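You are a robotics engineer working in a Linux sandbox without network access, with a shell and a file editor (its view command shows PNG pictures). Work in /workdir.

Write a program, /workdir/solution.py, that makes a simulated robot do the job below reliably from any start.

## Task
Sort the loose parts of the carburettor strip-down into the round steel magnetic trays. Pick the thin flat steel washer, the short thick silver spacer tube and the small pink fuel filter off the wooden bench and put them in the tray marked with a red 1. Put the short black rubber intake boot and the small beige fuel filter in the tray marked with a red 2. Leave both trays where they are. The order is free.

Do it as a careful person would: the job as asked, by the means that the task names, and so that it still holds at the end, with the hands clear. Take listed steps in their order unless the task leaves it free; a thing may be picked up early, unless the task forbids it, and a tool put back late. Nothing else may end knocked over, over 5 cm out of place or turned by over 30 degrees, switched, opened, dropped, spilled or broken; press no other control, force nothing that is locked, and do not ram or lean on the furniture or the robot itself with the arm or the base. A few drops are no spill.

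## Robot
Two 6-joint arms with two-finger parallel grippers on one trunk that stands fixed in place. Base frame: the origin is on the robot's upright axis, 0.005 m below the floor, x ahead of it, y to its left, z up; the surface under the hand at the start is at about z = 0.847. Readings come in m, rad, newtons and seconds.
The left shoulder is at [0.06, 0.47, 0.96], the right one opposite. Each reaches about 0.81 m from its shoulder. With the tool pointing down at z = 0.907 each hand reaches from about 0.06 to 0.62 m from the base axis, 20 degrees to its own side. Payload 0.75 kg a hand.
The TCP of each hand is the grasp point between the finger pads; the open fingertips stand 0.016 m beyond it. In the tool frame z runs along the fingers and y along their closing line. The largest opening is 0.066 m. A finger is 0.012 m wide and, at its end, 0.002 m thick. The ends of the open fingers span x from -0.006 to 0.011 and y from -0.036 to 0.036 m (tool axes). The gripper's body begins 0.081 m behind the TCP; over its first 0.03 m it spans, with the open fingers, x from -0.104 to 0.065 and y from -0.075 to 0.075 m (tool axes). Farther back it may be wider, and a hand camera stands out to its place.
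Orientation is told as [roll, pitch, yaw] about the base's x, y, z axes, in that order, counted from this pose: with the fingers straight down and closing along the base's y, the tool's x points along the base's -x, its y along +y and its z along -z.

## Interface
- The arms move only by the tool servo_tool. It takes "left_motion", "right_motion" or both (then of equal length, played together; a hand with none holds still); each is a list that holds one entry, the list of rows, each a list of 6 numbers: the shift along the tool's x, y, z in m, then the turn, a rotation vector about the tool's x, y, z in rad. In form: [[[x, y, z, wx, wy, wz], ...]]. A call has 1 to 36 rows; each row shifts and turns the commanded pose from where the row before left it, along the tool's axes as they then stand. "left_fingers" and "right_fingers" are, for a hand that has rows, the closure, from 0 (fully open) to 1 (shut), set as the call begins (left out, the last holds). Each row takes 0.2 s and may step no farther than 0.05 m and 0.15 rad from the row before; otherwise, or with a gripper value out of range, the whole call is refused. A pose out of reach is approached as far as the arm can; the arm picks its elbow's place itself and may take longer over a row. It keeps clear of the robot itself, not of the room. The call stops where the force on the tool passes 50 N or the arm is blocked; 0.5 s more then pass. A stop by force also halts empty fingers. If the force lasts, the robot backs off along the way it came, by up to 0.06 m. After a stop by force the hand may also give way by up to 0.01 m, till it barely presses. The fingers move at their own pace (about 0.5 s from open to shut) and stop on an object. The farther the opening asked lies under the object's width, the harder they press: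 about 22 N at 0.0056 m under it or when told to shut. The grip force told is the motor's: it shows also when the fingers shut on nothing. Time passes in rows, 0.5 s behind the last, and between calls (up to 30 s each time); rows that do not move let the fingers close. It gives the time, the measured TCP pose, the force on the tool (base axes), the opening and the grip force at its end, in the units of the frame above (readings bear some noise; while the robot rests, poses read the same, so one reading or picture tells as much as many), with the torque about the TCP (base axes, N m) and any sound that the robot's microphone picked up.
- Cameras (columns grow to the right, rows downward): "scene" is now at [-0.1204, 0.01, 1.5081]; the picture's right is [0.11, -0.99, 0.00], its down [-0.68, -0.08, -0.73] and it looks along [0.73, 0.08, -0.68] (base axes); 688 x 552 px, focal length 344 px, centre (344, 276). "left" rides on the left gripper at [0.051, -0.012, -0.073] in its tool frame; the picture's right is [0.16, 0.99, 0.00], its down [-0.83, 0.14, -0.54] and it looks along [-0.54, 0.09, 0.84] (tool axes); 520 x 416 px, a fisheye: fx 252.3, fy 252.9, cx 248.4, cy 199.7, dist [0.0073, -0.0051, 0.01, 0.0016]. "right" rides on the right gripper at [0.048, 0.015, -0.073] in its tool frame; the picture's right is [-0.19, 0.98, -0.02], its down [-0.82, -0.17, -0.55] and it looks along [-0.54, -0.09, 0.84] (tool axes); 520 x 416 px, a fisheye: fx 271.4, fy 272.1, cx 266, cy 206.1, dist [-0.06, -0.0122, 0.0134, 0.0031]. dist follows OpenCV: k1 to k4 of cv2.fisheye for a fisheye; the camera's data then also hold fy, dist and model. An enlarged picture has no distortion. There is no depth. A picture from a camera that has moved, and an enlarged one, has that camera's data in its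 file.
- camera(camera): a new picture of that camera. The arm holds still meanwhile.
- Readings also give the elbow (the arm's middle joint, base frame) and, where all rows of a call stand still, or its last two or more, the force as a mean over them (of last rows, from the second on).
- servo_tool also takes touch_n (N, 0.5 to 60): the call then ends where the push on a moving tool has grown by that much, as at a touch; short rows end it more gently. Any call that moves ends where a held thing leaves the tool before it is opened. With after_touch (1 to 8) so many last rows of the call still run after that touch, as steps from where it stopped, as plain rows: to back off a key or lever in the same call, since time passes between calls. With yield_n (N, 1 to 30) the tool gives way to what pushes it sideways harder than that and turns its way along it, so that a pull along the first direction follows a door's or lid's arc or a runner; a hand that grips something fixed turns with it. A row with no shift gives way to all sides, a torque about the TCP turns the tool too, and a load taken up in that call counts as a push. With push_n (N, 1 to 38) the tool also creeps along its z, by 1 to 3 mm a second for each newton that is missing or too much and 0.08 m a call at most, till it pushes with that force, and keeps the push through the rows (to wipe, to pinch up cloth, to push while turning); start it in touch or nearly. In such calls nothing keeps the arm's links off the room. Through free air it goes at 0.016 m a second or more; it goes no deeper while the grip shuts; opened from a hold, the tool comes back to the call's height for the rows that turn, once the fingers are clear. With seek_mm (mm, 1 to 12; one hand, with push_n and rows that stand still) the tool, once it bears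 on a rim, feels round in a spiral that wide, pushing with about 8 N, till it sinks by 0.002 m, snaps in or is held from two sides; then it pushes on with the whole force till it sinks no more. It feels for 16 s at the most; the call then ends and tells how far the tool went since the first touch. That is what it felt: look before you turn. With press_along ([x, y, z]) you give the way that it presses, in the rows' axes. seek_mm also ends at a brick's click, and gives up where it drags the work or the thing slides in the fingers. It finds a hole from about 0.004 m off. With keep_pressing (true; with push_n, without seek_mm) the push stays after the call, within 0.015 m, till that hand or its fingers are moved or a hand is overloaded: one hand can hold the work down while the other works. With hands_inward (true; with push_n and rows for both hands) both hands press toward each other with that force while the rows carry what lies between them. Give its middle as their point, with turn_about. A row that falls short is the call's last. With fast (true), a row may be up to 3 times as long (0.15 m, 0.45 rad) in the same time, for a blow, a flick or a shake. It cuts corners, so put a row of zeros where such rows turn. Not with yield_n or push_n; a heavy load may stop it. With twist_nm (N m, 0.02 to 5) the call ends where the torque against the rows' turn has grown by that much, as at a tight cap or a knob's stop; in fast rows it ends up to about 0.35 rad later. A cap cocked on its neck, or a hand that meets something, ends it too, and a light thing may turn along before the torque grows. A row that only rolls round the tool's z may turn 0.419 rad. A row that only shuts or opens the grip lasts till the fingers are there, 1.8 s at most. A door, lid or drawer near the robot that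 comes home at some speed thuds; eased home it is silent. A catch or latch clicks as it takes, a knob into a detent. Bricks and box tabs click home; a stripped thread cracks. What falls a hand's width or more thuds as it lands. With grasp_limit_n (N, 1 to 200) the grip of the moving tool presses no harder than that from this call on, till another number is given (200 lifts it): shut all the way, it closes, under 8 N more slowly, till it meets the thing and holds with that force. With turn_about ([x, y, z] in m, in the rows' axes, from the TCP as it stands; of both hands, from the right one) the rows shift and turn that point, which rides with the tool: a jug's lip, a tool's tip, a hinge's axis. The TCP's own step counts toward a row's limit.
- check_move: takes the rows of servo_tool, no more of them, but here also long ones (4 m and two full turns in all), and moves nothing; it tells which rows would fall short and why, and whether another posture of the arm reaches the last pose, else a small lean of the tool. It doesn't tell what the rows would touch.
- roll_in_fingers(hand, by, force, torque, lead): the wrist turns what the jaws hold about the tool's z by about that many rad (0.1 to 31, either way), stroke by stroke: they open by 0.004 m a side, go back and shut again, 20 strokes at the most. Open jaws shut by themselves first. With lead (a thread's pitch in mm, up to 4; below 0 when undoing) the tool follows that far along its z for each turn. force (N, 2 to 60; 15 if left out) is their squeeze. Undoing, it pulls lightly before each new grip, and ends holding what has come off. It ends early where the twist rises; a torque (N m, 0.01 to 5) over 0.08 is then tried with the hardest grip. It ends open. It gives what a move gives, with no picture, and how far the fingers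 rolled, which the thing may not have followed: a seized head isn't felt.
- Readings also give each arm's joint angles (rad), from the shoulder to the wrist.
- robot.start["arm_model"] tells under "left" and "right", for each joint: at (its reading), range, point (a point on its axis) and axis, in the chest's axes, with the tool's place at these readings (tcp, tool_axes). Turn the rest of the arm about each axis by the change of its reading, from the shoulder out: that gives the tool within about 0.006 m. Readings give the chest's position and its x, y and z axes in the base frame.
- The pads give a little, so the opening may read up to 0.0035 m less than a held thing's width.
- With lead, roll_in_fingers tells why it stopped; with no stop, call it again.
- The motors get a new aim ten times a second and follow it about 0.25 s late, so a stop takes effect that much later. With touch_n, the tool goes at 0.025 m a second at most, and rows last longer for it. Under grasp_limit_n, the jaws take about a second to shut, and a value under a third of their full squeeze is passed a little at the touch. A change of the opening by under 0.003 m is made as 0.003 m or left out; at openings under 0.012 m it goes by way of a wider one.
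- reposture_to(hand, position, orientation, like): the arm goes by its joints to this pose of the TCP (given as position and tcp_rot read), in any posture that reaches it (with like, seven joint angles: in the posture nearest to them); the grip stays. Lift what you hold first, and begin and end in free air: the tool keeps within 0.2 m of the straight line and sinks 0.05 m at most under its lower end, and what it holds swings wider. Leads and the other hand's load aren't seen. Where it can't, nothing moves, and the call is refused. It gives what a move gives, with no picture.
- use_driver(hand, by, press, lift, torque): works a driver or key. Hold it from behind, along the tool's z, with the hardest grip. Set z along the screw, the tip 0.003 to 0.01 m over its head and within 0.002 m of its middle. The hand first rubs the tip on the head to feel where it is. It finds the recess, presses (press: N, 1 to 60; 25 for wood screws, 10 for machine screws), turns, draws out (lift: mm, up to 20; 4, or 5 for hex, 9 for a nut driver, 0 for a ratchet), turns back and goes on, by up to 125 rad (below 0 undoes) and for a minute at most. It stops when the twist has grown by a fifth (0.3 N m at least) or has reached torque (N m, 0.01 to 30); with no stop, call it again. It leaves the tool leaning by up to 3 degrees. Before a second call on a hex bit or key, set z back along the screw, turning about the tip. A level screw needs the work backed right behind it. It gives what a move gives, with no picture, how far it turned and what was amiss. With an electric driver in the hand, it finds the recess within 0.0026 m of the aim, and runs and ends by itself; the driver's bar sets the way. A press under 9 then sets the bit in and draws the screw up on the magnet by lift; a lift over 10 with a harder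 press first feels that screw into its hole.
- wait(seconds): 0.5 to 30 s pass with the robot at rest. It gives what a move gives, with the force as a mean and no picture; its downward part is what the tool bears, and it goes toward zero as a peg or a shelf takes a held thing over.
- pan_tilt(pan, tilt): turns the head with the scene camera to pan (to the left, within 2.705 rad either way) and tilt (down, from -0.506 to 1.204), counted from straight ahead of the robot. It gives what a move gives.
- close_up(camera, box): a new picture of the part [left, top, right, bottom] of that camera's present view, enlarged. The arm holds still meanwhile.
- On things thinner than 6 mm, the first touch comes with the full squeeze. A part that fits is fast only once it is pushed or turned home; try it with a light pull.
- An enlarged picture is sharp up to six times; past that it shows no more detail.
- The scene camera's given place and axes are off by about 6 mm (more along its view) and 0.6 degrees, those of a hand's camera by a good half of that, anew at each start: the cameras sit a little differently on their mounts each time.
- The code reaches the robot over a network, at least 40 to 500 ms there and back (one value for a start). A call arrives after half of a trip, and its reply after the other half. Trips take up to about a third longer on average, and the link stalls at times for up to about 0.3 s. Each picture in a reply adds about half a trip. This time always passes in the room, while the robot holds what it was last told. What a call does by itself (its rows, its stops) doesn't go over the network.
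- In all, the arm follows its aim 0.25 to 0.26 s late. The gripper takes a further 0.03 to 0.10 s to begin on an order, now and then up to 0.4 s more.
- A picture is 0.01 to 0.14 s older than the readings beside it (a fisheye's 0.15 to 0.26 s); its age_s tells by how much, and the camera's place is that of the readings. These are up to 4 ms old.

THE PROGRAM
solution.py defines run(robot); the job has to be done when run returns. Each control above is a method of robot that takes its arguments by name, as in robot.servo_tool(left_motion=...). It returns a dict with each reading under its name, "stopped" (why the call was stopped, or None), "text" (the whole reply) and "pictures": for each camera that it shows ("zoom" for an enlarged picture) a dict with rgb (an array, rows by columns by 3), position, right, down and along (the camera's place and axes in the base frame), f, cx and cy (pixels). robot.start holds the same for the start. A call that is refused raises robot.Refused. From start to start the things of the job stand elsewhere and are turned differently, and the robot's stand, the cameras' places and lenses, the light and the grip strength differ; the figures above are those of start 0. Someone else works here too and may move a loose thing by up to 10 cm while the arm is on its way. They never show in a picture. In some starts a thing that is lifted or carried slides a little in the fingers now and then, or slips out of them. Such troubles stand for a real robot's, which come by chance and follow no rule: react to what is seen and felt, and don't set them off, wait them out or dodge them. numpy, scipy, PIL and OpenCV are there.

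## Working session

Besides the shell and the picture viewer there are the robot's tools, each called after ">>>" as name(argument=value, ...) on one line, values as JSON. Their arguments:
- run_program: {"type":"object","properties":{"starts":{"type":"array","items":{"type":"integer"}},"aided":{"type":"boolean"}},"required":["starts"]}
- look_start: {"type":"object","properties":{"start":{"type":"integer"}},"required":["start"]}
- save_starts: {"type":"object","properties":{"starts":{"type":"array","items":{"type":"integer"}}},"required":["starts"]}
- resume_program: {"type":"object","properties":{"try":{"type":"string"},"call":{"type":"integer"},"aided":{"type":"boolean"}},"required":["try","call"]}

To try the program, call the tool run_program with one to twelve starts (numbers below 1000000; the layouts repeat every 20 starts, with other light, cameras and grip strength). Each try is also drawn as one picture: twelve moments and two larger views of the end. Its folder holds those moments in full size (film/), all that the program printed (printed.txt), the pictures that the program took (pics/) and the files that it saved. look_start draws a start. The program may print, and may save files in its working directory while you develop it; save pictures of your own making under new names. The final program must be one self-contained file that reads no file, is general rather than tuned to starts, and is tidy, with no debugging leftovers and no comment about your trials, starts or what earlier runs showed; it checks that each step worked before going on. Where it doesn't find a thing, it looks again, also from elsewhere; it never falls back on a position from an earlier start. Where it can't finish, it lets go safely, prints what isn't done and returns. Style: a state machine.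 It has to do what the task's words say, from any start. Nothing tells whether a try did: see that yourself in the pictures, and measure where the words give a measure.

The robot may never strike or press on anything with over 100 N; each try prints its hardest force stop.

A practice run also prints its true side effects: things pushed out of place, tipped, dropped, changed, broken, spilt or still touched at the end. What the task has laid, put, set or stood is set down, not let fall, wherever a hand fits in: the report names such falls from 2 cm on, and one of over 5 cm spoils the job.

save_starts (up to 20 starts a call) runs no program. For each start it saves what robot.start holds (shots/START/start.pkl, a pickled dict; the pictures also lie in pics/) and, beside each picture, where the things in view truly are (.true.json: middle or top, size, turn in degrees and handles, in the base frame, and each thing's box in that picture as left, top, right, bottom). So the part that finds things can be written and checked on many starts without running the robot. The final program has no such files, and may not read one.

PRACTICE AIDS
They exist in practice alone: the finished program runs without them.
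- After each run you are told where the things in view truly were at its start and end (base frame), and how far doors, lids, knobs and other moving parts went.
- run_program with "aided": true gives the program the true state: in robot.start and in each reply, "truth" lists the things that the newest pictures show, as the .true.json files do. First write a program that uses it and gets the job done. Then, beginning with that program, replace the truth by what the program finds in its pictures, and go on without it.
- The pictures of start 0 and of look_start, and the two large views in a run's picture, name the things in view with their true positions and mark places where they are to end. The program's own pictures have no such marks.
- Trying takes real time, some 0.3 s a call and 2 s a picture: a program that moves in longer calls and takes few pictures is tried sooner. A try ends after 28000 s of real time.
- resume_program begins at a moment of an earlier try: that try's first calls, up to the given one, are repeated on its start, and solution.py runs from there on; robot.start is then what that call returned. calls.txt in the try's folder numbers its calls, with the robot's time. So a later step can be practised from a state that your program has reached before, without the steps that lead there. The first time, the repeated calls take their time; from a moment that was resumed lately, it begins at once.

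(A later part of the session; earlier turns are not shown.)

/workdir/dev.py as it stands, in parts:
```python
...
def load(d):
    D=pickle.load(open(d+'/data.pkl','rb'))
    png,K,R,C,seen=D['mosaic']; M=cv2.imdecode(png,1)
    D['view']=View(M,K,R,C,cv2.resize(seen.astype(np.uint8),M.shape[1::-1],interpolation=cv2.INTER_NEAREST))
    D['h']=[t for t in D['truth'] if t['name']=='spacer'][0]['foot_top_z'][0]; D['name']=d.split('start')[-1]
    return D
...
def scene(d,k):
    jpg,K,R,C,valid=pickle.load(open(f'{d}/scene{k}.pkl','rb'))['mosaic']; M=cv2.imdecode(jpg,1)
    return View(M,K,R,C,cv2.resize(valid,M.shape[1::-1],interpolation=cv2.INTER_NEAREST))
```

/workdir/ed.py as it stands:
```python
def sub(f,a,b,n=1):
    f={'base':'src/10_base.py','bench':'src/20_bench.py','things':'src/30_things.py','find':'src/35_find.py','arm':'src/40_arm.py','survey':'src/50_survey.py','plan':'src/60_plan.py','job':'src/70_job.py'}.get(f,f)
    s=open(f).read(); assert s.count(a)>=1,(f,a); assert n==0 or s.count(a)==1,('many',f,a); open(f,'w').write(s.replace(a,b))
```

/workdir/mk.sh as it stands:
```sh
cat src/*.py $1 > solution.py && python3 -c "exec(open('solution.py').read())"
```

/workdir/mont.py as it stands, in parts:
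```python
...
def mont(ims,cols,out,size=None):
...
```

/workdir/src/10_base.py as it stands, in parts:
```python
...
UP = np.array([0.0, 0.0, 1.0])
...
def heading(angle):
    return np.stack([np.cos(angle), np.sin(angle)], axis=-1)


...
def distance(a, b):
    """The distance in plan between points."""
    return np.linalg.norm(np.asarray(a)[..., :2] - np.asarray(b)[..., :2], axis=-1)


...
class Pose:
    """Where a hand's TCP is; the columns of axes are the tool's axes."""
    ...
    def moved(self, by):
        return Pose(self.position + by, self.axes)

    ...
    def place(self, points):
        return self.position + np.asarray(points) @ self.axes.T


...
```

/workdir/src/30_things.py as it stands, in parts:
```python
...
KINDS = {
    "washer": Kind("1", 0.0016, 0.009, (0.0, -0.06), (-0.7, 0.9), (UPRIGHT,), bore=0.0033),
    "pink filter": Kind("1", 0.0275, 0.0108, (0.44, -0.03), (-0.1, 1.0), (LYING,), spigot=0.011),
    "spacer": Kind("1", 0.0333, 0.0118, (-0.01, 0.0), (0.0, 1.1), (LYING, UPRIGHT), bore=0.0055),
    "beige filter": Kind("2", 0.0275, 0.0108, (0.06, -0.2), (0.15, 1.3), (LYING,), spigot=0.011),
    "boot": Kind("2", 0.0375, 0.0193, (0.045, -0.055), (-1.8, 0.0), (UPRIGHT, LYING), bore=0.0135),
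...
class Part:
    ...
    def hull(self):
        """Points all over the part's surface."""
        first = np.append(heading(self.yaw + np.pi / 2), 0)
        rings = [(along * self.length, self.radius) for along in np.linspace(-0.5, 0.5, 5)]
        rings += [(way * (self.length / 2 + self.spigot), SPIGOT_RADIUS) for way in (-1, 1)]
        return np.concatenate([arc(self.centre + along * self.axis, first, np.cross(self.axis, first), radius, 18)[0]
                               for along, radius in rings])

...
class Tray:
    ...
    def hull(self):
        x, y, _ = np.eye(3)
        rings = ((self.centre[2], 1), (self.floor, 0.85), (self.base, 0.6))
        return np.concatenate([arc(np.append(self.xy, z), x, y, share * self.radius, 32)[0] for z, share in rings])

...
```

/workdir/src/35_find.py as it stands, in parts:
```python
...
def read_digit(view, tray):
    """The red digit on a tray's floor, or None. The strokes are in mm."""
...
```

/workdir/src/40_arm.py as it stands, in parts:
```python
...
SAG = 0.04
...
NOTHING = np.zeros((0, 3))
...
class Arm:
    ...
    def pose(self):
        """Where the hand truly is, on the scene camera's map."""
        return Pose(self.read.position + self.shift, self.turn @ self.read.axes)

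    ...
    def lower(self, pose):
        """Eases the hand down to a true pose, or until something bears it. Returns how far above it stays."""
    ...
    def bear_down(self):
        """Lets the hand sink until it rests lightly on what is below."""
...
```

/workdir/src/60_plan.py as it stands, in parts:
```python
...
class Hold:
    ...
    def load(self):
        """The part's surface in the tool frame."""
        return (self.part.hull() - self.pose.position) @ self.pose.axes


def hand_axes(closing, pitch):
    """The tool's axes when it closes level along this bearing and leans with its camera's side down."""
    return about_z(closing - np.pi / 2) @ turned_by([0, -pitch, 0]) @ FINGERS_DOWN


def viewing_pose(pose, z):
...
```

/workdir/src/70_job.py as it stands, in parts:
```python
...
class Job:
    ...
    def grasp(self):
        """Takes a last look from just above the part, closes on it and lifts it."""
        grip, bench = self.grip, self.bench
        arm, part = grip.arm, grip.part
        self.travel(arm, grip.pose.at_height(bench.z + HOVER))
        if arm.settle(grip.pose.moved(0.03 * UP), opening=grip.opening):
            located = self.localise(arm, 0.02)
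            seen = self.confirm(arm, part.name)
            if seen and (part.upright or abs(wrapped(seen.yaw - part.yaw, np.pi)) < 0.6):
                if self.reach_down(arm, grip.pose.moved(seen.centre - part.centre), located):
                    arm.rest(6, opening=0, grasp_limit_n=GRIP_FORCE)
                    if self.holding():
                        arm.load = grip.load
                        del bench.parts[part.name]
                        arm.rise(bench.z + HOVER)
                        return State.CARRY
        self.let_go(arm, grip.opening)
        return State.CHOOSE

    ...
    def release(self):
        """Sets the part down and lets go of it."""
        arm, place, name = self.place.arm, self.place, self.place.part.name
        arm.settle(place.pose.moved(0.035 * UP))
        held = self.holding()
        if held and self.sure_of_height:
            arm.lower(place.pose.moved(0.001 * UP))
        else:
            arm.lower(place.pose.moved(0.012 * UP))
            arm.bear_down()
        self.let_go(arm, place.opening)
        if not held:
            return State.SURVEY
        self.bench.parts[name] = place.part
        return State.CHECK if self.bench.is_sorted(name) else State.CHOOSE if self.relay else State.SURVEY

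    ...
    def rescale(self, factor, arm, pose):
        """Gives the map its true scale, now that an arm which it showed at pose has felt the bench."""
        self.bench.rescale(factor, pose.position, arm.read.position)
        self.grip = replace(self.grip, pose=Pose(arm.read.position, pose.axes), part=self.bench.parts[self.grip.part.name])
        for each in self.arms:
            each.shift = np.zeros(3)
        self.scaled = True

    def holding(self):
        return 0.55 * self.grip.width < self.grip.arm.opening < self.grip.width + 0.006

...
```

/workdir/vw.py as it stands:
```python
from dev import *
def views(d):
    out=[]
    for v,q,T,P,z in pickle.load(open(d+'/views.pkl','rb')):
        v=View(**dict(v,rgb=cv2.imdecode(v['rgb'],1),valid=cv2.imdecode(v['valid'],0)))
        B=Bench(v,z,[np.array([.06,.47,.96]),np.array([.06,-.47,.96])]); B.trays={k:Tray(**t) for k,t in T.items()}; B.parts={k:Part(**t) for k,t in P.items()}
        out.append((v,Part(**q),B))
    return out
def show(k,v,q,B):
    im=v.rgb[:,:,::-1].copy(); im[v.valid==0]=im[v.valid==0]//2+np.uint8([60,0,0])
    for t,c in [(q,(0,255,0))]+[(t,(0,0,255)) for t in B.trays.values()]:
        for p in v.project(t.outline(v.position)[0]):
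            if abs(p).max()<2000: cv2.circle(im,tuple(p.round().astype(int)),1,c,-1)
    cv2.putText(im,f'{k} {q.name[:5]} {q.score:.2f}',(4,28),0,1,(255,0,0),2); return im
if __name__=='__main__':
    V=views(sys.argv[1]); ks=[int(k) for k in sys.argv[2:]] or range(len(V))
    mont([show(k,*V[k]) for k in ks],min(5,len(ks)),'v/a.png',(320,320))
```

View /workdir/v/a.png

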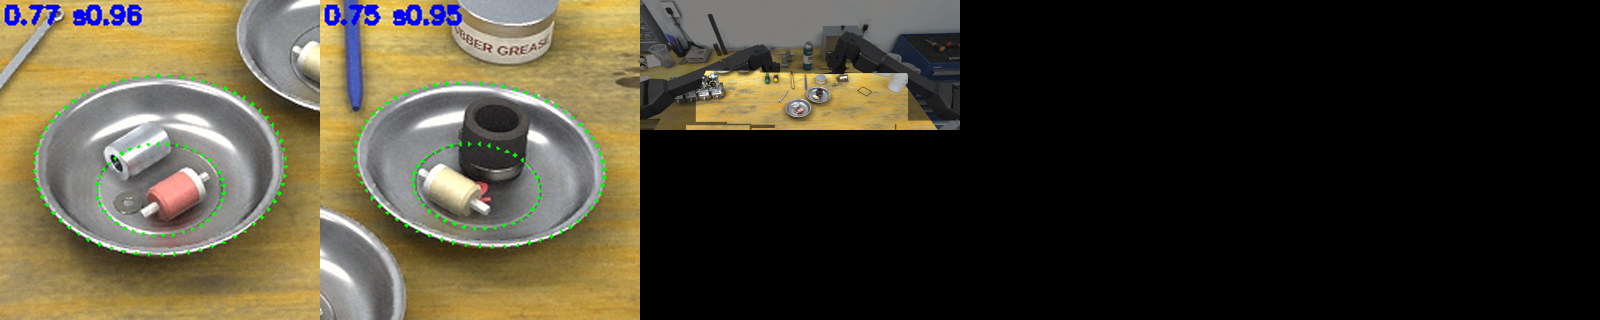

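```bash
cd /workdir && python3 - <<'E'
from ed import sub
sub('find','''"""Enters the trays in view. One whose digit is covered goes by where it stood before."""''','''"""Enters the trays in view. A known one goes by where it stood before, since parts may cover its digit."""''')
sub('find','''            digit = read_digit(view, tray) or min(former, key=lambda d: distance(self.trays[d].xy, tray.xy), default=None)
            if digit:
''','''            digit = former[0] if former else read_digit(view, tray)
            if former or digit and digit not in self.trays:
''')
sub('arm',"-0.018, 0.035)","-0.018, 0.05)")
sub('arm',"""        for _ in range(5):
            stopped""","""        for _ in range(10):
            stopped""")
sub('arm',"""        for _ in range(4):
            self.steer""","""        for _ in range(6):
            self.steer""")
sub('arm','SAG = 0.04\n','')
sub('arm',"        self.load, self.slipped = NOTHING, False\n","        self.load, self.slipped, self.sag = NOTHING, False, 0.035\n")
sub('arm',"""                return reply["stopped"] or "the arm fell short"
""","""                return reply["stopped"] or "the arm fell short"
            self.sag = np.clip(self.aim.position[2] - self.read.position[2], self.sag, 0.06)
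""")
sub('plan','z - SAG','z - arm.sag')
sub('job','0.05 + SAG +','0.05 + self.place.arm.sag +')
sub('job','SAG + 0.01','arm.sag + 0.015')
E
sh mk.sh overlay.py; python3 -c "
import json,glob
for s in (6,0):
  for t in (lambda j:j if isinstance(j,list) else j.get('things',j))(json.load(open(glob.glob(f'shots/{s}/pics/*scene.true.json')[0]))):
    if 'tray' in t['name']: print(t)
"; grep -A14 'RELEASE l spacer' runs/011_start6/log.txt | cut -c1-150 | head -10;  python3 vw.py runs/011_start6 13 16 24 29; cp v/a.png v/b.png;  python3 vw.py runs/011_start5 2; python3 -c "
import cv2,numpy as np
cv2.imwrite('v/a.png',np.hstack([cv2.imread('v/b.png'),cv2.imread('v/a.png')]))"
```

```text
{'name': 'magnetic tray 1', 'top': [0.413, 0.034, 0.948], 'size': [0.084, 0.084], 'yaw': -26.0}
{'name': 'magnetic tray 2', 'top': [0.6, -0.095, 0.948], 'size': [0.084, 0.084], 'yaw': -93.0}
{'name': 'magnetic tray', 'centre': [0.413, 0.034, 0.956], 'size': [0.156, 0.152, 0.039], 'yaw': -26.0, 'tilt': 0, 'foot_top_z': [0.936, 0.975], 'box': [317, 243, 373, 283]}
{'name': 'magnetic tray 1', 'top': [0.464, 0.071, 0.858], 'size': [0.075, 0.075], 'yaw': -95.0}
{'name': 'magnetic tray 2', 'top': [0.582, -0.176, 0.858], 'size': [0.075, 0.075], 'yaw': 85.0}
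{'name': 'magnetic tray', 'centre': [0.464, 0.071, 0.865], 'size': [0.14, 0.136, 0.035], 'yaw': -95.0, 'tilt': 0, 'foot_top_z': [0.847, 0.882], 'box': [317, 276, 372, 317]}
{'name': 'magnetic tray', 'centre': [0.582, -0.176, 0.863], 'size': [0.14, 0.136, 0.031], 'yaw': 85.0, 'tilt': 0, 'foot_top_z': [0.847, 0.878], 'box': [415, 259, 456, 291]}
== carry -> RELEASE l spacer p25 tw50 r0.522 w35+3 c4.4 opening 0.0354
  settle True [ 0.1  1.2 -2.3][-0.5  0.3 -0. ] lag[  2.1  -0.4 -31.6] F[8.4, -13.3, -0.3]
  lower 192.5 [1.9 0.8 7.6][ 0.5 -0.7 -0.3] lag[0.6 3.3 7.7] F[-10.0, 17.8, 4.9]
  rise True True lag [ 1.1  1.2 -7.7]
== release -> CHECK 
  confirm 14 washer True 0.67 [-0.2  0. ]
  confirm 15 pink filter True 0.56 [-1.   0.3]
  confirm 16 spacer True 0.74 [15.5 -1.7]
== check -> CHOOSE 0.74 moved 18
== choose -> APPROACH r beige filter p35 tw-57 r0.547 w23+8 c9.6Traceback (most recent call last):
  File "/workdir/vw.py", line 17, in <module>
    mont([show(k,*V[k]) for k in ks],min(5,len(ks)),'v/a.png',(320,320))
                  ~^^^
IndexError: list index out of range
```

View /workdir/v/a.png

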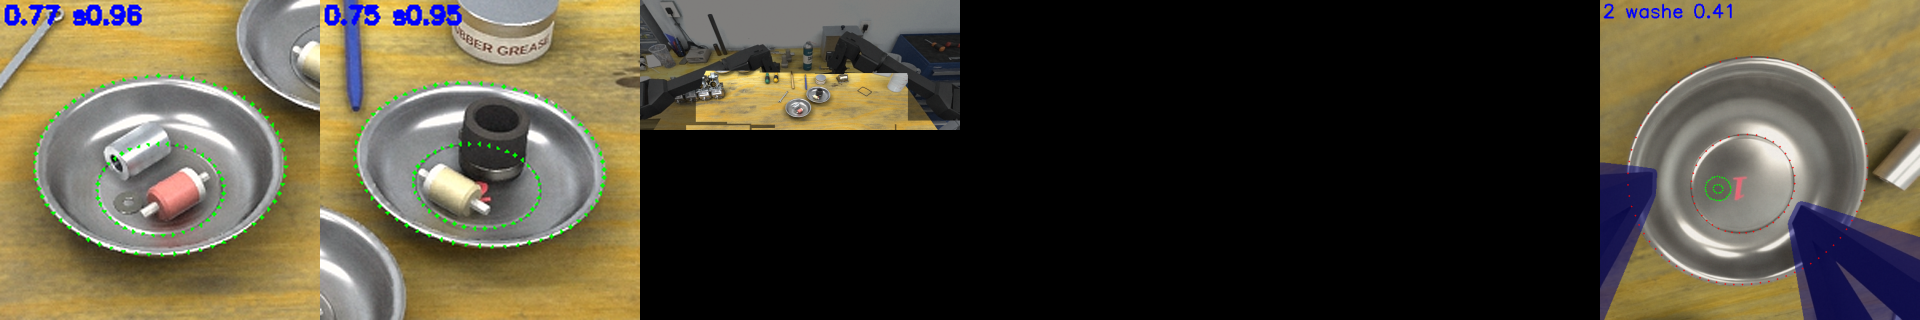

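```bash
cd /workdir && grep -B16 'RELEASE l spacer' runs/011_start6/log.txt | cut -c1-150; python3 vw.py runs/011_start6 11 13 16 17 24
```

```text
  travel True [  3.5   1.  -28. ][-0.8  2.9  0.3] lag[  3.5   1.  -28. ] F[25.5, -8.5, 5.6]
  loc [-0.3  0.4  0.1][-0.3 -0.1 -0.1] wrist [-0.6 -0.5 -0.1]
  confirm 10 spacer True 0.84 [ 0.  -0.1]
== approach -> GRASP l spacer p25 tw17 r0.519 w35+8 c6.1
  travel True [-0.2 -1.8 -9.9][-0.2  1.  -0.1] lag[-0.2 -1.8 -9.9] F[-23.5, 8.3, -9.2]
  settle True [-0.1  1.2 -1.4][-0.1  0.1  0. ] lag[  1.2   1.5 -35.6] F[1.3, 0.7, -8.1]
  loc [ 0.2 -0.2 -0.3][0.2 0.1 0. ] wrist [ 0.4  0.3 -0.2]
  confirm 11 spacer True 0.84 [-0.  0.]
  lower 167.3 [-0.4 -1.1  5. ][ 0.2 -0.4 -0.2] lag[ -2.   -1.2 -12.9] F[-12.6, 3.5, -2.1]
  rise True True lag [ -0.7  -1.1 -11.2]
== grasp -> CARRY opening 0.0354
  travel True [  4.7   1.  -27.5][-1.7  2.1  0.6] lag[  4.7   1.  -27.5] F[15.6, -24.4, 6.5]
  loc [-2.8  0.9  1.9][-0.7 -0.6 -0.2] wrist [-2.9  0.7  1. ]
  confirm 12 washer True 0.71 [-0.4 -0.3]
  confirm 13 pink filter True 0.57 [ 2.7 -3.6]
  travel True [-0.6 -1.  -8.6][-0.9  1.   0.5] lag[-0.6 -1.  -8.6] F[-15.7, 21.5, -8.7]
== carry -> RELEASE l spacer p25 tw50 r0.522 w35+3 c4.4 opening 0.0354
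```

View /workdir/v/a.png

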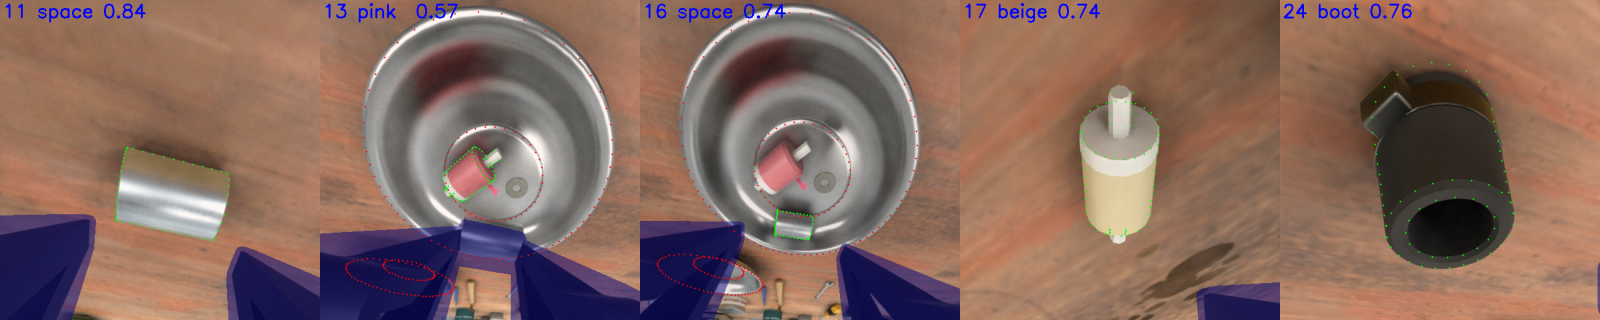

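```bash
cd /workdir && python3 - <<'E'
from ed import sub
sub('job','''        if held and self.sure_of_height:
            arm.lower(place.pose.moved(0.001 * UP))
        else:
            arm.lower(place.pose.moved(0.012 * UP))
            arm.bear_down()
''','''        arm.lower(place.pose.moved((0.004 if held and self.sure_of_height else 0.012) * UP))
        arm.bear_down()
''')
sub('job','''                    if self.holding():
                        arm.load = grip.load
                        del bench.parts[part.name]
''','''                    if self.holding():
                        seen = bench.parts.pop(part.name)
                        self.grip = grip.as_closed(arm.pose.position, seen)
                        arm.load = self.grip.load
''')
sub('job','''        self.grip = replace(self.grip, pose=Pose(arm.read.position, pose.axes), part=self.bench.parts[self.grip.part.name])
''','')
sub('plan','''        return (self.part.hull() - self.pose.position) @ self.pose.axes
''','''        return (self.part.hull() - self.pose.position) @ self.pose.axes

    def as_closed(self, position, seen):
        """The hold once the fingers have closed at this position and have centred the part that was seen."""
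        across = heading(self.closing)
        xy = seen.xy + across * (across @ (position[:2] - seen.xy))
        return replace(self, pose=Pose(position, self.pose.axes), part=replace(self.part, xy=xy, base=seen.base))
''')
sub('overlay.py',"""moved {distance(p.xy,j.place.part.xy)*1e3:.0f}\"""","""moved {distance(p.xy,j.place.part.xy)*1e3:.0f} off {distance(p.xy,j.bench.trays[KINDS[p.name].tray].xy)*1e3:.0f}\"""")
E
sh mk.sh overlay.py
```

```text
(no output)
```

>>> run_program(starts=[7,8,9,10,11,12,13])

```text
start 7: the program ran to its end; ended at 342 s after 224 calls; force stops 0; side effects: none; picture: runs/012_start7/film.png
truly, at the start (base frame, m): steel washer middle [0.326, 0.366, 0.834], turned 49.0 degrees; magnetic tray 1 top [0.352, 0.223, 0.843], turned -1.0 degrees; intake boot middle [0.363, 0.047, 0.85], turned -130.0 degrees; magnetic tray 2 top [0.487, -0.052, 0.843], turned 11.0 degrees; spacer middle [0.451, 0.32, 0.844], turned -108.0 degrees; fuel filter middle [0.525, 0.378, 0.843], turned 101.0 degrees; fuel filter middle [0.384, -0.11, 0.843], turned -75.0 degrees; magnetic tray middle [0.487, -0.052, 0.848], turned 11.0 degrees; magnetic tray middle [0.352, 0.223, 0.85], turned -1.0 degrees; jet spanner middle [0.572, 0.272, 0.835], turned -25.0 degrees; grease tin lid middle [0.692, 0.007, 0.861], turned -108.0 degrees; brass brush middle [0.613, 0.21, 0.843], turned 42.0 degrees
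truly, at the end (base frame, m): steel washer middle [0.336, 0.237, 0.844], turned -16.0 degrees; magnetic tray 1 top [0.352, 0.223, 0.843], turned 0.0 degrees; intake boot middle [0.506, -0.072, 0.862], turned -142.0 degrees; magnetic tray 2 top [0.487, -0.052, 0.843], turned 11.0 degrees; spacer middle [0.369, 0.242, 0.854], turned 171.0 degrees; fuel filter middle [0.347, 0.198, 0.853], turned 168.0 degrees; fuel filter middle [0.472, -0.041, 0.853], turned -121.0 degrees; magnetic tray middle [0.352, 0.223, 0.85], turned 0.0 degrees; float bowl middle [0.55, 0.638, 0.849], turned -79.0 degrees; float bowl middle [0.537, 0.706, 0.849], turned -79.0 degrees; choke lever middle [0.549, 0.754, 0.901], turned to -0.0 degrees (shut 0.0, open 72.0); measuring jug middle [0.655, -0.331, 0.898], turned -158.0 degrees; jet spanner middle [0.572, 0.272, 0.835], turned -25.0 degrees; throttle lever middle [0.594, 0.751, 0.927], turned to -0.0 degrees (shut 0.0, open 55.0)
truly, parts that move: choke lever turns from 0 (shut) to 72 (open) degrees: -0 at the start, -0 to -0 on the way, -0 at the end; throttle lever turns from 0 (shut) to 55 (open) degrees: -0 at the start, -0 to -0 on the way, -0 at the end; fourth drain screw turns from 0 (shut) to 360 (open) degrees: -0 at the start, -0 to -0 on the way, -0 at the end; third drain screw turns from 0 (shut) to 360 (open) degrees: 0 at the start, 0 to 0 on the way, 0 at the end

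start 8: the program ran to its end; ended at 311 s after 212 calls; force stops 0; side effects: none; picture: runs/012_start8/film.png
truly, at the start (base frame, m): steel washer middle [0.41, 0.199, 0.957], turned -102.0 degrees; magnetic tray 1 top [0.398, 0.049, 0.968], turned -177.0 degrees; intake boot middle [0.36, -0.121, 0.976], turned 84.0 degrees; magnetic tray 2 top [0.6, -0.058, 0.968], turned -89.0 degrees; spacer middle [0.373, 0.271, 0.969], turned 75.0 degrees; fuel filter middle [0.606, 0.247, 0.968], turned 6.0 degrees; fuel filter middle [0.377, -0.224, 0.968], turned -118.0 degrees; magnetic tray middle [0.398, 0.049, 0.976], turned -177.0 degrees; hardened old gasket middle [0.661, -0.403, 0.957]; jet spanner middle [0.673, 0.227, 0.958], turned 35.0 degrees; magnetic tray middle [0.6, -0.058, 0.974], turned -89.0 degrees; measuring jug middle [0.707, -0.557, 1.031], turned -112.0 degrees
truly, at the end (base frame, m): steel washer middle [0.386, 0.067, 0.969], turned -118.0 degrees; magnetic tray 1 top [0.398, 0.05, 0.968], turned -176.0 degrees; intake boot middle [0.588, -0.034, 0.988], turned 72.0 degrees; magnetic tray 2 top [0.6, -0.058, 0.968], turned -89.0 degrees; spacer middle [0.417, 0.066, 0.98], turned 130.0 degrees; fuel filter middle [0.387, 0.036, 0.979], turned -36.0 degrees; fuel filter middle [0.609, -0.069, 0.979], turned -156.0 degrees; float bowl middle [0.627, 0.606, 0.974], turned -81.0 degrees; float bowl middle [0.615, 0.684, 0.974], turned -81.0 degrees; choke lever middle [0.631, 0.737, 1.034], turned to -0.0 degrees (shut 0.0, open 72.0); measuring jug middle [0.707, -0.557, 1.031], turned -112.0 degrees; top cover middle [0.727, 0.621, 1.065], turned -81.0 degrees; float bowl middle [0.603, 0.762, 0.974], turned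 -81.0 degrees; carburettor bank middle [0.663, 0.732, 1.014], turned -81.0 degrees; hardened old gasket middle [0.661, -0.403, 0.957]; throttle lever middle [0.683, 0.732, 1.063], turned to -0.0 degrees (shut 0.0, open 55.0)
truly, parts that move: choke lever turns from 0 (shut) to 72 (open) degrees: -0 at the start, -0 to -0 on the way, -0 at the end; throttle lever turns from 0 (shut) to 55 (open) degrees: -0 at the start, -0 to -0 on the way, -0 at the end; fourth drain screw turns from 0 (shut) to 360 (open) degrees: 0 at the start, 0 to 0 on the way, 0 at the end

start 9: the program ran to its end; ended at 380 s after 248 calls; force stops 0; side effects: none; picture: runs/012_start9/film.png
truly, at the start (base frame, m): steel washer middle [0.303, 0.151, 0.874], turned -4.0 degrees; magnetic tray 1 top [0.465, 0.07, 0.884], turned -85.0 degrees; intake boot middle [0.446, -0.067, 0.892], turned 28.0 degrees; magnetic tray 2 top [0.583, -0.046, 0.884], turned -85.0 degrees; spacer middle [0.483, 0.25, 0.885], turned -140.0 degrees; fuel filter middle [0.413, 0.294, 0.884], turned 112.0 degrees; fuel filter middle [0.431, -0.282, 0.884], turned 145.0 degrees; magnetic tray middle [0.465, 0.07, 0.891], turned -85.0 degrees; magnetic tray middle [0.583, -0.046, 0.889], turned -85.0 degrees; jet spanner middle [0.624, 0.224, 0.875], turned -20.0 degrees; brass brush middle [0.641, 0.128, 0.884], turned -10.0 degrees; hardened old gasket middle [0.622, -0.275, 0.874]
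truly, at the end (base frame, m): steel washer middle [0.45, 0.086, 0.885], turned 22.0 degrees; magnetic tray 1 top [0.464, 0.072, 0.884], turned -85.0 degrees; intake boot middle [0.568, -0.042, 0.903], turned 19.0 degrees; magnetic tray 2 top [0.583, -0.046, 0.884], turned -85.0 degrees; spacer middle [0.454, 0.06, 0.896], turned 136.0 degrees; fuel filter middle [0.491, 0.086, 0.895], turned 122.0 degrees; fuel filter middle [0.431, -0.282, 0.884], turned 145.0 degrees; float bowl middle [0.564, 0.565, 0.89], turned -77.0 degrees; float bowl middle [0.547, 0.636, 0.89], turned -77.0 degrees; choke lever middle [0.558, 0.686, 0.945], turned to -0.0 degrees (shut 0.0, open 72.0); top cover middle [0.654, 0.586, 0.974], turned -77.0 degrees; throttle lever middle [0.606, 0.684, 0.971], turned to -0.0 degrees (shut 0.0, open 55.0); carburettor bank middle [0.587, 0.683, 0.926], turned -77.0 degrees; float bowl middle [0.531, 0.707, 0.89], turned -77.0 degrees; measuring jug middle [0.699, -0.545, 0.941], turned -94.0 degrees; hardened old gasket middle [0.622, -0.275, 0.874]
truly, parts that move: choke lever turns from 0 (shut) to 72 (open) degrees: -0 at the start, -0 to -0 on the way, -0 at the end; throttle lever turns from 0 (shut) to 55 (open) degrees: -0 at the start, -0 to -0 on the way, -0 at the end; third drain screw turns from 0 (shut) to 360 (open) degrees: 0 at the start, 0 to 0 on the way, 0 at the end; fourth drain screw turns from 0 (shut) to 360 (open) degrees: 0 at the start, 0 to 0 on the way, 0 at the end
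Not done: the beige filter is not in tray 2.
grasp beige -> CHOOSE; grasp beige -> CHOOSE; grasp beige -> CHOOSE; grasp beige -> CHOOSE; grasp beige -> CHOOSE; grasp beige -> CHOOSE; grasp beige -> CHOOSE; grasp beige -> CHOOSE

start 10: the program ran to its end; ended at 558 s after 276 calls; force stops 0; side effects: none; picture: runs/012_start10/film.png
truly, at the start (base frame, m): steel washer middle [0.506, 0.109, 0.87], turned 125.0 degrees; magnetic tray 1 top [0.333, -0.057, 0.88], turned -42.0 degrees; intake boot middle [0.276, -0.21, 0.888], turned -149.0 degrees; magnetic tray 2 top [0.466, -0.246, 0.88], turned -90.0 degrees; spacer middle [0.446, 0.155, 0.881], turned -174.0 degrees; fuel filter middle [0.456, 0.224, 0.88], turned -128.0 degrees; fuel filter middle [0.577, -0.245, 0.88], turned 141.0 degrees; magnetic tray middle [0.333, -0.057, 0.887], turned -42.0 degrees; magnetic tray middle [0.466, -0.246, 0.885], turned -90.0 degrees; jet spanner middle [0.545, 0.121, 0.871], turned -22.0 degrees; brass brush middle [0.623, 0.037, 0.88], turned -37.0 degrees; grease tin lid middle [0.681, -0.133, 0.899], turned -112.0 degrees; grease tin middle [0.681, -0.133, 0.886], turned -112.0 degrees
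truly, at the end (base frame, m): steel washer middle [0.325, -0.039, 0.881], turned 140.0 degrees; magnetic tray 1 top [0.333, -0.057, 0.88], turned -42.0 degrees; intake boot middle [0.474, -0.266, 0.899], turned -148.0 degrees; magnetic tray 2 top [0.464, -0.245, 0.88], turned -89.0 degrees; spacer middle [0.346, -0.051, 0.891], turned 116.0 degrees; fuel filter middle [0.32, -0.074, 0.891], turned 131.0 degrees; fuel filter middle [0.455, -0.227, 0.891], turned -158.0 degrees; choke lever middle [0.539, 0.592, 0.94], turned to -0.0 degrees (shut 0.0, open 72.0); float bowl middle [0.539, 0.472, 0.886], turned -80.0 degrees; float bowl middle [0.526, 0.543, 0.886], turned -80.0 degrees; throttle lever middle [0.587, 0.588, 0.967], turned to -0.0 degrees (shut 0.0, open 55.0); carburettor bank middle [0.568, 0.588, 0.922], turned -80.0 degrees; float bowl middle [0.513, 0.614, 0.886], turned -80.0 degrees; top cover middle [0.604, 0.631, 0.969], turned -80.0 degrees; measuring jug middle [0.609, -0.59, 0.942], turned -111.0 degrees; magnetic tray middle [0.464, -0.245, 0.885], turned -89.0 degrees
truly, parts that move: choke lever turns from 0 (shut) to 72 (open) degrees: -0 at the start, -0 to -0 on the way, -0 at the end; throttle lever turns from 0 (shut) to 55 (open) degrees: -0 at the start, -0 to -0 on the way, -0 at the end; second drain screw turns from 0 (shut) to 360 (open) degrees: -0 at the start, -0 to -0 on the way, -0 at the end; third drain screw turns from 0 (shut) to 360 (open) degrees: 0 at the start, 0 to 0 on the way, 0 at the end; fourth drain screw turns from 0 (shut) to 360 (open) degrees: 0 at the start, 0 to 0 on the way, 0 at the end; caliper slider slides from 0 (shut) to 145 (open) mm: 57.8 at the start, 57.8 to 57.8 on the way, 57.8 at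 the end
  holding False 92.9 0.0 25.8; grasp washe -> CHOOSE; stop 127.8 stopped in row 4 (left hand): the held thing left the tool; the commanded p [-15.3, 14.7, -6.8];   travel False [-14.6 180.3 -28.8][ 3.2 11.  28.4] lag[0. 0. 0.] F[-15.3, 14.7, -6.8]; carry washe -> SURVEY;   holding False 192.7 0.0 4.1; grasp washe -> CHOOSE;   holding False 228.6 0.0 0.0; grasp washe -> CHOOSE

start 11: the program ran to its end; ended at 359 s after 233 calls; force stops 0; side effects: none; picture: runs/012_start11/film.png
truly, at the start (base frame, m): steel washer middle [0.548, 0.366, 0.969], turned -100.0 degrees; magnetic tray 1 top [0.381, 0.199, 0.98], turned 155.0 degrees; intake boot middle [0.353, 0.018, 0.988], turned 123.0 degrees; magnetic tray 2 top [0.617, 0.009, 0.98], turned -116.0 degrees; spacer middle [0.637, 0.394, 0.981], turned -64.0 degrees; fuel filter middle [0.589, 0.294, 0.98], turned 7.0 degrees; fuel filter middle [0.495, -0.178, 0.98], turned -48.0 degrees; magnetic tray middle [0.381, 0.199, 0.988], turned 155.0 degrees; measuring jug middle [0.654, -0.412, 1.04], turned -122.0 degrees; hardened old gasket middle [0.598, -0.255, 0.969]; magnetic tray middle [0.617, 0.009, 0.986], turned -116.0 degrees
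truly, at the end (base frame, m): steel washer middle [0.368, 0.212, 0.981], turned -153.0 degrees; magnetic tray 1 top [0.381, 0.199, 0.98], turned 155.0 degrees; intake boot middle [0.622, 0.031, 1.001], turned 140.0 degrees; magnetic tray 2 top [0.617, 0.009, 0.98], turned -116.0 degrees; spacer middle [0.356, 0.185, 0.993], turned -56.0 degrees; fuel filter middle [0.39, 0.205, 0.992], turned -70.0 degrees; fuel filter middle [0.585, 0.042, 0.993], turned 58.0 degrees; magnetic tray middle [0.381, 0.199, 0.988], turned 155.0 degrees; measuring jug middle [0.654, -0.412, 1.04], turned -122.0 degrees; hardened old gasket middle [0.598, -0.255, 0.969]; jet spanner middle [0.688, 0.33, 0.97], turned 1.0 degrees
truly, parts that move: fourth drain screw turns from 0 (shut) to 360 (open) degrees: 0 at the start, 0 to 0 on the way, 0 at the end; caliper slider slides from 0 (shut) to 162 (open) mm: 64.7 at the start, 64.7 to 64.7 on the way, 64.7 at the end
release beige -> CHOOSE

start 12: the program ran to its end; ended at 559 s after 437 calls; force stops 0; side effects: none; picture: runs/012_start12/film.png
truly, at the start (base frame, m): magnetic tray 1 top [0.46, 0.012, 0.939], turned -109.0 degrees; intake boot middle [0.546, -0.198, 0.947], turned 155.0 degrees; magnetic tray 2 top [0.69, -0.13, 0.939], turned -88.0 degrees; spacer middle [0.474, 0.203, 0.94], turned 168.0 degrees; fuel filter middle [0.723, 0.188, 0.939], turned -68.0 degrees; fuel filter middle [0.671, -0.271, 0.939], turned -16.0 degrees; magnetic tray middle [0.46, 0.012, 0.946], turned -109.0 degrees
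truly, at the end (base frame, m): steel washer middle [0.45, 0.022, 0.94], turned 105.0 degrees; magnetic tray 1 top [0.461, 0.01, 0.939], turned -110.0 degrees; intake boot middle [0.671, -0.119, 0.959], turned 155.0 degrees; magnetic tray 2 top [0.692, -0.129, 0.939], turned -88.0 degrees; spacer middle [0.455, -0.01, 0.951], turned 146.0 degrees; fuel filter middle [0.481, 0.018, 0.95], turned -50.0 degrees; fuel filter middle [0.671, -0.271, 0.939], turned -16.0 degrees; float bowl middle [0.704, 0.524, 0.945], turned -80.0 degrees; float bowl middle [0.691, 0.6, 0.945], turned -80.0 degrees; choke lever middle [0.705, 0.653, 1.004], turned to -0.0 degrees (shut 0.0, open 72.0); float bowl middle [0.677, 0.677, 0.945], turned -80.0 degrees
truly, parts that move: choke lever turns from 0 (shut) to 72 (open) degrees: -0 at the start, -0 to -0 on the way, -0 at the end; second drain screw turns from 0 (shut) to 360 (open) degrees: -0 at the start, -0 to -0 on the way, -0 at the end; third drain screw turns from 0 (shut) to 360 (open) degrees: 0 at the start, 0 to 0 on the way, 0 at the end; fourth drain screw turns from 0 (shut) to 360 (open) degrees: 0 at the start, 0 to 0 on the way, 0 at the end; caliper slider slides from 0 (shut) to 155 (open) mm: 62.1 at the start, 62.1 to 62.1 on the way, 62.1 at the end
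Not done: the washer is not in tray 1.
Not done: the beige filter is not in tray 2.
  holding False 63.7 0.0 0.1; grasp washe -> CHOOSE; stop 135.6 stopped in row 1 (left hand): the held thing left the tool; the commanded p [0.6, 0.9, -0.4];   cal right [-1.6 -3.   5.9] 0.77; grasp beige -> CHOOSE;   cal right [-0.1 -0.2  0.3] 0.83; grasp beige -> CHOOSE;   cal right [0. 0. 0.] 0.83; grasp beige -> CHOOSE; grasp beige -> CHOOSE; grasp beige -> CHOOSE; grasp beige -> CHOOSE; grasp beige -> CHOOSE; grasp beige -> CHOOSE; approach washe -> SURVEY; approach washe -> SURVEY; approach washe -> CHOOSE; approach washe -> SURVEY; approach washe -> SURVEY; approach washe -> SURVEY

start 13: the program ran to its end; ended at 317 s after 196 calls; force stops 0; side effects: none; picture: runs/012_start13/film.png
truly, at the start (base frame, m): steel washer middle [0.197, 0.826, 0.944], turned -112.0 degrees; magnetic tray 1 top [0.329, 0.617, 0.956], turned -39.0 degrees; intake boot middle [0.523, 0.518, 0.964], turned -103.0 degrees; magnetic tray 2 top [0.549, 0.726, 0.956], turned -38.0 degrees; spacer middle [0.252, 0.802, 0.956], turned 160.0 degrees; fuel filter middle [0.251, 0.953, 0.955], turned -30.0 degrees; fuel filter middle [0.661, 0.656, 0.955], turned -84.0 degrees; magnetic tray middle [0.329, 0.617, 0.963], turned -39.0 degrees
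truly, at the end (base frame, m): steel washer middle [0.348, 0.627, 0.957], turned -152.0 degrees; magnetic tray 1 top [0.329, 0.618, 0.956], turned -39.0 degrees; intake boot middle [0.528, 0.723, 0.976], turned -5.0 degrees; magnetic tray 2 top [0.55, 0.727, 0.956], turned -38.0 degrees; spacer middle [0.339, 0.594, 0.968], turned 177.0 degrees; fuel filter middle [0.301, 0.629, 0.967], turned -108.0 degrees; fuel filter middle [0.566, 0.733, 0.967], turned -68.0 degrees; magnetic tray middle [0.329, 0.618, 0.963], turned -39.0 degrees; magnetic tray middle [0.55, 0.727, 0.961], turned -38.0 degrees; brass brush middle [0.507, 0.895, 0.955], turned 45.0 degrees
truly, parts that move: spray button slides from 0 (shut) to 3 (open) mm: -0 at the start, -0 to -0 on the way, -0 at the end; fourth drain screw turns from 0 (shut) to 360 (open) degrees: 0 at the start, 0 to 0 on the way, 0 at the end; caliper slider slides from 0 (shut) to 157 (open) mm: 62.8 at the start, 62.8 to 62.8 on the way, 62.8 at the end; choke lever turns from 0 (shut) to 72 (open) degrees: -0 at the start, -0 to -0 on the way, -0 at the end; throttle lever turns from 0 (shut) to 55 (open) degrees: -0 at the start, -0 to -0 on the way, -0 at the end
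```

```bash
cd /workdir
echo "-- 9"; grep -m2 -B11 '!! grasp' runs/012_start9/log.txt | cut -c1-160; echo "-- 12"; grep -m2 -B12 '!! grasp beig' runs/012_start12/log.txt | cut -c1-160 | tail -14;  echo "-- 11"; grep -A45 -m1 'APPROACH . beige' runs/012_start11/log.txt | grep -v -e travel -e rise -e ' loc' | cut -c1-160
```

```text
-- 9
== choose -> APPROACH r beige filter p25 tw-72 r0.389 w21+8 c7.2
  travel True [ 0.1 -0.3  6.4][-1.   0.5  0.7] lag[ 0.1 -0.3  6.4] F[1.8, 1.2, 6.2]
  loc [ -3.8 -12.5  -7.5][2.1 0.  3.4] wrist [ 9.9 -6.1 -7.3]
  confirm 15 beige filter True 0.70 [-0.4  0.1]
== approach -> GRASP r beige filter p25 tw-72 r0.389 w21+8 c7.4
  travel True [-3.5  0.5  0.4][-0.1  0.7  0.6] lag[-3.5  0.5  0.4] F[-8.5, -7.0, -0.8]
  settle True [ 1.4 -0.3 -0. ][-0.  -0.1  0.3] lag[ 2.6 -0.4  6.6] F[3.9, 0.1, 4.4]
  loc [-0.4 -2.3  0.3][ 0.1 -0.4  0.5] wrist [ 0.2 -1.1 -0.4]
  confirm 16 beige filter False 0.41 [-0.2  0.2]
  rise True True lag [ -0.8  -1.7 -13.2]
== grasp -> CHOOSE opening 0.0368
!! grasp beige -> CHOOSE
== choose -> APPROACH r beige filter p25 tw-72 r0.389 w21+8 c7.5
  travel True [ 1.6 -1.  -6.2][0.8 0.7 0. ] lag[ 1.6 -1.  -6.2] F[13.0, 11.8, -0.3]
  loc [ 0.5  1.8 -0.5][-0.   0.4 -0.6] wrist [0.3 0.9 0.1]
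  confirm 17 beige filter True 0.69 [ 0.2 -0. ]
== approach -> GRASP r beige filter p25 tw-72 r0.388 w21+8 c7.4
  travel True [-2.8  2.  -4.1][0.5 0.9 0.2] lag[-2.8  2.  -4.1] F[-1.1, 1.7, -1.1]
  settle True [-0.1 -1.3  0.3][-0.1 -0.1  0.3] lag[ 1.  -0.3  6.2] F[1.2, -1.3, 4.3]
  loc [-0.3 -1.7  0.3][ 0.1 -0.5  0.7] wrist [-0.1 -0.5 -0.4]
  confirm 18 beige filter False 0.45 [-0.2  0.2]
  rise True True lag [ -1.8  -0.9 -13.2]
== grasp -> CHOOSE opening 0.0368
!! grasp beige -> CHOOSE
-- 12
!! grasp beige -> CHOOSE
== choose -> APPROACH r beige filter p45 tw-43 r0.534 w23+8 c11.3
  travel True [  5.1   0.4 -27.6][ 0.4  2.5 -0.5] lag[  5.1   0.4 -27.6] F[28.0, 15.5, 3.4]
!!   cal right [-0.1 -0.2  0.3] 0.83
  loc [0.  0.4 0.7][-0.   0.1  0.2] wrist [0.1 0.2 0.9]
  confirm 19 beige filter True 0.59 [ 0.4 -0.1]
== approach -> GRASP r beige filter p45 tw-43 r0.534 w23+8 c11.3
  travel True [ 1.6  3.8 -8.1][-0.6  1.3 -0.1] lag[ 1.6  3.8 -8.1] F[-15.5, -6.1, -1.9]
  settle True [0.2 0.2 0.1][-0.1 -0.2 -0.3] lag[ 2.3  4.7 -4.8] F[9.4, 4.7, 6.7]
  loc [ 0.2 -0.2 -0.5][-0.1 -0.1  0. ] wrist [-0.1 -0.5 -0.8]
  confirm 20 beige filter False 0.35 [-0.1  0.3]
  rise True True lag [ -0.4   4.  -21.2]
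== grasp -> CHOOSE opening 0.0401
!! grasp beige -> CHOOSE
-- 11
== choose -> APPROACH r beige filter p25 tw-89 r0.519 w23+8 c6.6
  confirm 18 beige filter True 0.58 [-0.6  0.3]
== approach -> GRASP r beige filter p25 tw-90 r0.521 w24+8 c6.7
  settle True [0.9 0.3 0.3][-0.4  0.2  0.2] lag[  3.2   0.7 -17.9] F[20.2, 20.0, 7.3]
  confirm 19 beige filter True 0.49 [ 0.1 -0.4]
  lower 257.1 [-1.5  0.1  1.2][-0.1 -0.1  0.1] lag[  1.7   0.8 -16.7] F[17.7, 17.7, 4.4]
== grasp -> CARRY opening 0.0227
== carry -> RELEASE r beige filter p25 tw1 r0.502 w24+3 c9.2 opening 0.0227
  settle True [-1.  -0.1  2.8][ 0.1 -0.2 -0.1] lag[  2.5  -0.  -11.4] F[4.0, 3.6, -0.4]
  lower 278.4 [-1.8 -0.3  0.5][-0.   0.  -0.3] lag[  0.7  -0.3 -10.9] F[11.4, 10.3, 5.1]
  bear [ 0.6 -0.1 -4.7][-0.  -0.5 -0. ] lag[  1.3  -0.4 -10.9] F[11.2, 10.6, 7.6]
== release -> CHOOSE 
!! release beige -> CHOOSE
== choose -> APPROACH l beige filter p50 tw3 r0.560 w54+8 c22.9
  confirm 20 beige filter True 0.71 [-9.9  6.6]
== approach -> GRASP l beige filter p50 tw1 r0.549 w55+8 c21.6
  settle True [0.2 2.1 0.5][-0.4 -0.4  0. ] lag[  3.7   0.9 -37.8] F[17.0, -20.9, -0.3]
  confirm 21 beige filter True 0.64 [-0.1  0.4]
  lower 312.2 [-3.1  0.8 -0.8][0.  0.1 0. ] lag[  0.6   1.7 -38.6] F[18.8, -24.6, 1.8]
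== grasp -> CARRY opening 0.0535
  confirm 22 boot False 0.20 [-23.8  14.6]
== carry -> RELEASE l beige filter p50 tw-0 r0.544 w55+3 c76.7 opening 0.0535
  settle True [0.5 0.2 0.7][-0.2 -0.4  0.2] lag[  2.1  -1.  -23.5] F[24.1, -21.1, 9.7]
  lower 332.3 [ 0.6  0.4 24.1][ 0.  -0.3  0.2] lag[ 2.4 -0.4 42.1] F[-18.6, 17.1, 11.3]
  bear [0.2 0.1 0.1][-0.1  0.3 -0.1] lag[ 2.5 -0.3 42.1] F[-19.8, 17.2, 10.7]
== release -> CHECK 
  confirm 23 boot True 0.72 [-0.9  0.8]
  confirm 24 beige filter True 0.56 [-14.5  17. ]
```

```bash
cd /workdir && cat > vv.py <<'E'
from vw import *
ims=[]
for a in sys.argv[1:]:
    d,ks=a.split(':'); V=views('runs/'+d.replace('_','_start'))
    ims+=[show(int(k),*V[int(k)]) for k in ks.split(',')]
mont(ims,min(5,len(ims)),'v/a.png',(320,320))
E
python3 vv.py 012_9:15,16 012_12:19,20,2 012_11:18,19,20,22,24; grep -e 'survey ->' -e 'measure' -e 'boot' runs/012_start11/log.txt | grep '^==' | cut -c1-200;  grep -e 'survey ->' -e 'washer' -e check runs/012_start12/log.txt | cut -c1-200 | head -32
```

```text
== survey -> MEASURE 
== measure -> CHOOSE z0.963 s1.11 12 wash0.81@0.578,0.383 pink0.58@0.616,0.309 spac0.65@0.670,0.413 boot0.78@0.378,0.022
== choose -> APPROACH l boot p50 tw0 r0.390 w42+8 c12.0
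== approach -> GRASP l boot p50 tw-0 r0.389 w42+8 c11.7
== carry -> RELEASE l boot p50 tw-2 r0.560 w42+3 c8.4 opening 0.0322
== survey -> CHOOSE z0.969 s1.08 12 wash0.51@0.369,0.209 pink0.66@0.391,0.202 spac0.74@0.356,0.182 boot0.76@0.625,0.029 beig0.53@0.501,-0.179
== survey -> CHOOSE z0.969 s1.08 12 wash0.51@0.369,0.209 pink0.65@0.391,0.202 spac0.75@0.356,0.182 boot0.71@0.624,0.029 beig0.62@0.589,0.043
== survey -> MEASURE 
== choose -> APPROACH l washer p20 tw-0 r0.540 w19+8 c8.1
  confirm 0 washer True 0.82 [ 0.  -0.2]
== approach -> GRASP l washer p25 tw0 r0.523 w19+8 c8.5
  confirm 1 washer True 0.81 [ 0.7 -0.1]
== choose -> APPROACH l washer p20 tw0 r0.553 w19+8 c8.3
  confirm 2 washer True 0.84 [ 12.  -13.2]
== approach -> GRASP l washer p25 tw0 r0.553 w19+8 c10.5
  confirm 3 washer True 0.83 [0.3 0. ]
== carry -> RELEASE l washer p25 tw0 r0.499 w19+3 c0.9 opening 0.0167
  confirm 4 washer True 0.56 [ 2.4 -4.4]
== check -> CHOOSE 0.56 moved 3 off 15
  confirm 7 washer True 0.48 [-0.9  1.3]
  confirm 8 washer False 0.35 [0.5 0.1]
== check -> CHOOSE 0.62 moved 11 off 22
  confirm 12 washer True 0.58 [-0.3  0.3]
  confirm 14 washer True 0.60 [ 1.2 -0.6]
== check -> CHOOSE 0.71 moved 5 off 22
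== check -> CHOOSE 0.52 moved 7 off 30
  confirm scene washer False 0.44 [-0.4 -0.1]
== survey -> CHOOSE z0.925 s1.05 12 beig0.60@0.675,-0.269 wash0.53@0.661,-0.105 pink0.58@0.481,0.022 spac0.80@0.454,-0.006 boot0.80@0.674,-0.117
== choose -> APPROACH r washer p40 tw-0 r0.570 w18+8 c91.2
  confirm 36 washer False 0.36 [-13.8  -7.2]
  confirm 37 washer False 0.30 [0.1 0.6]
  confirm 38 washer False 0.39 [15.3 11.3]
  confirm scene washer False 0.45 [ 2.  -0.2]
== survey -> CHOOSE z0.925 s1.05 12 beig0.63@0.677,-0.269 wash0.53@0.661,-0.105 pink0.58@0.481,0.022 spac0.79@0.454,-0.006 boot0.82@0.674,-0.116
== choose -> APPROACH r washer p40 tw-0 r0.570 w18+8 c91.2
  confirm 39 washer False 0.37 [-14.4  -7.4]
  confirm 40 washer False 0.29 [12.6  2.4]
  confirm 41 washer False 0.39 [ 1.2 -1.5]
  confirm scene washer True 0.54 [-0. -0.]
```

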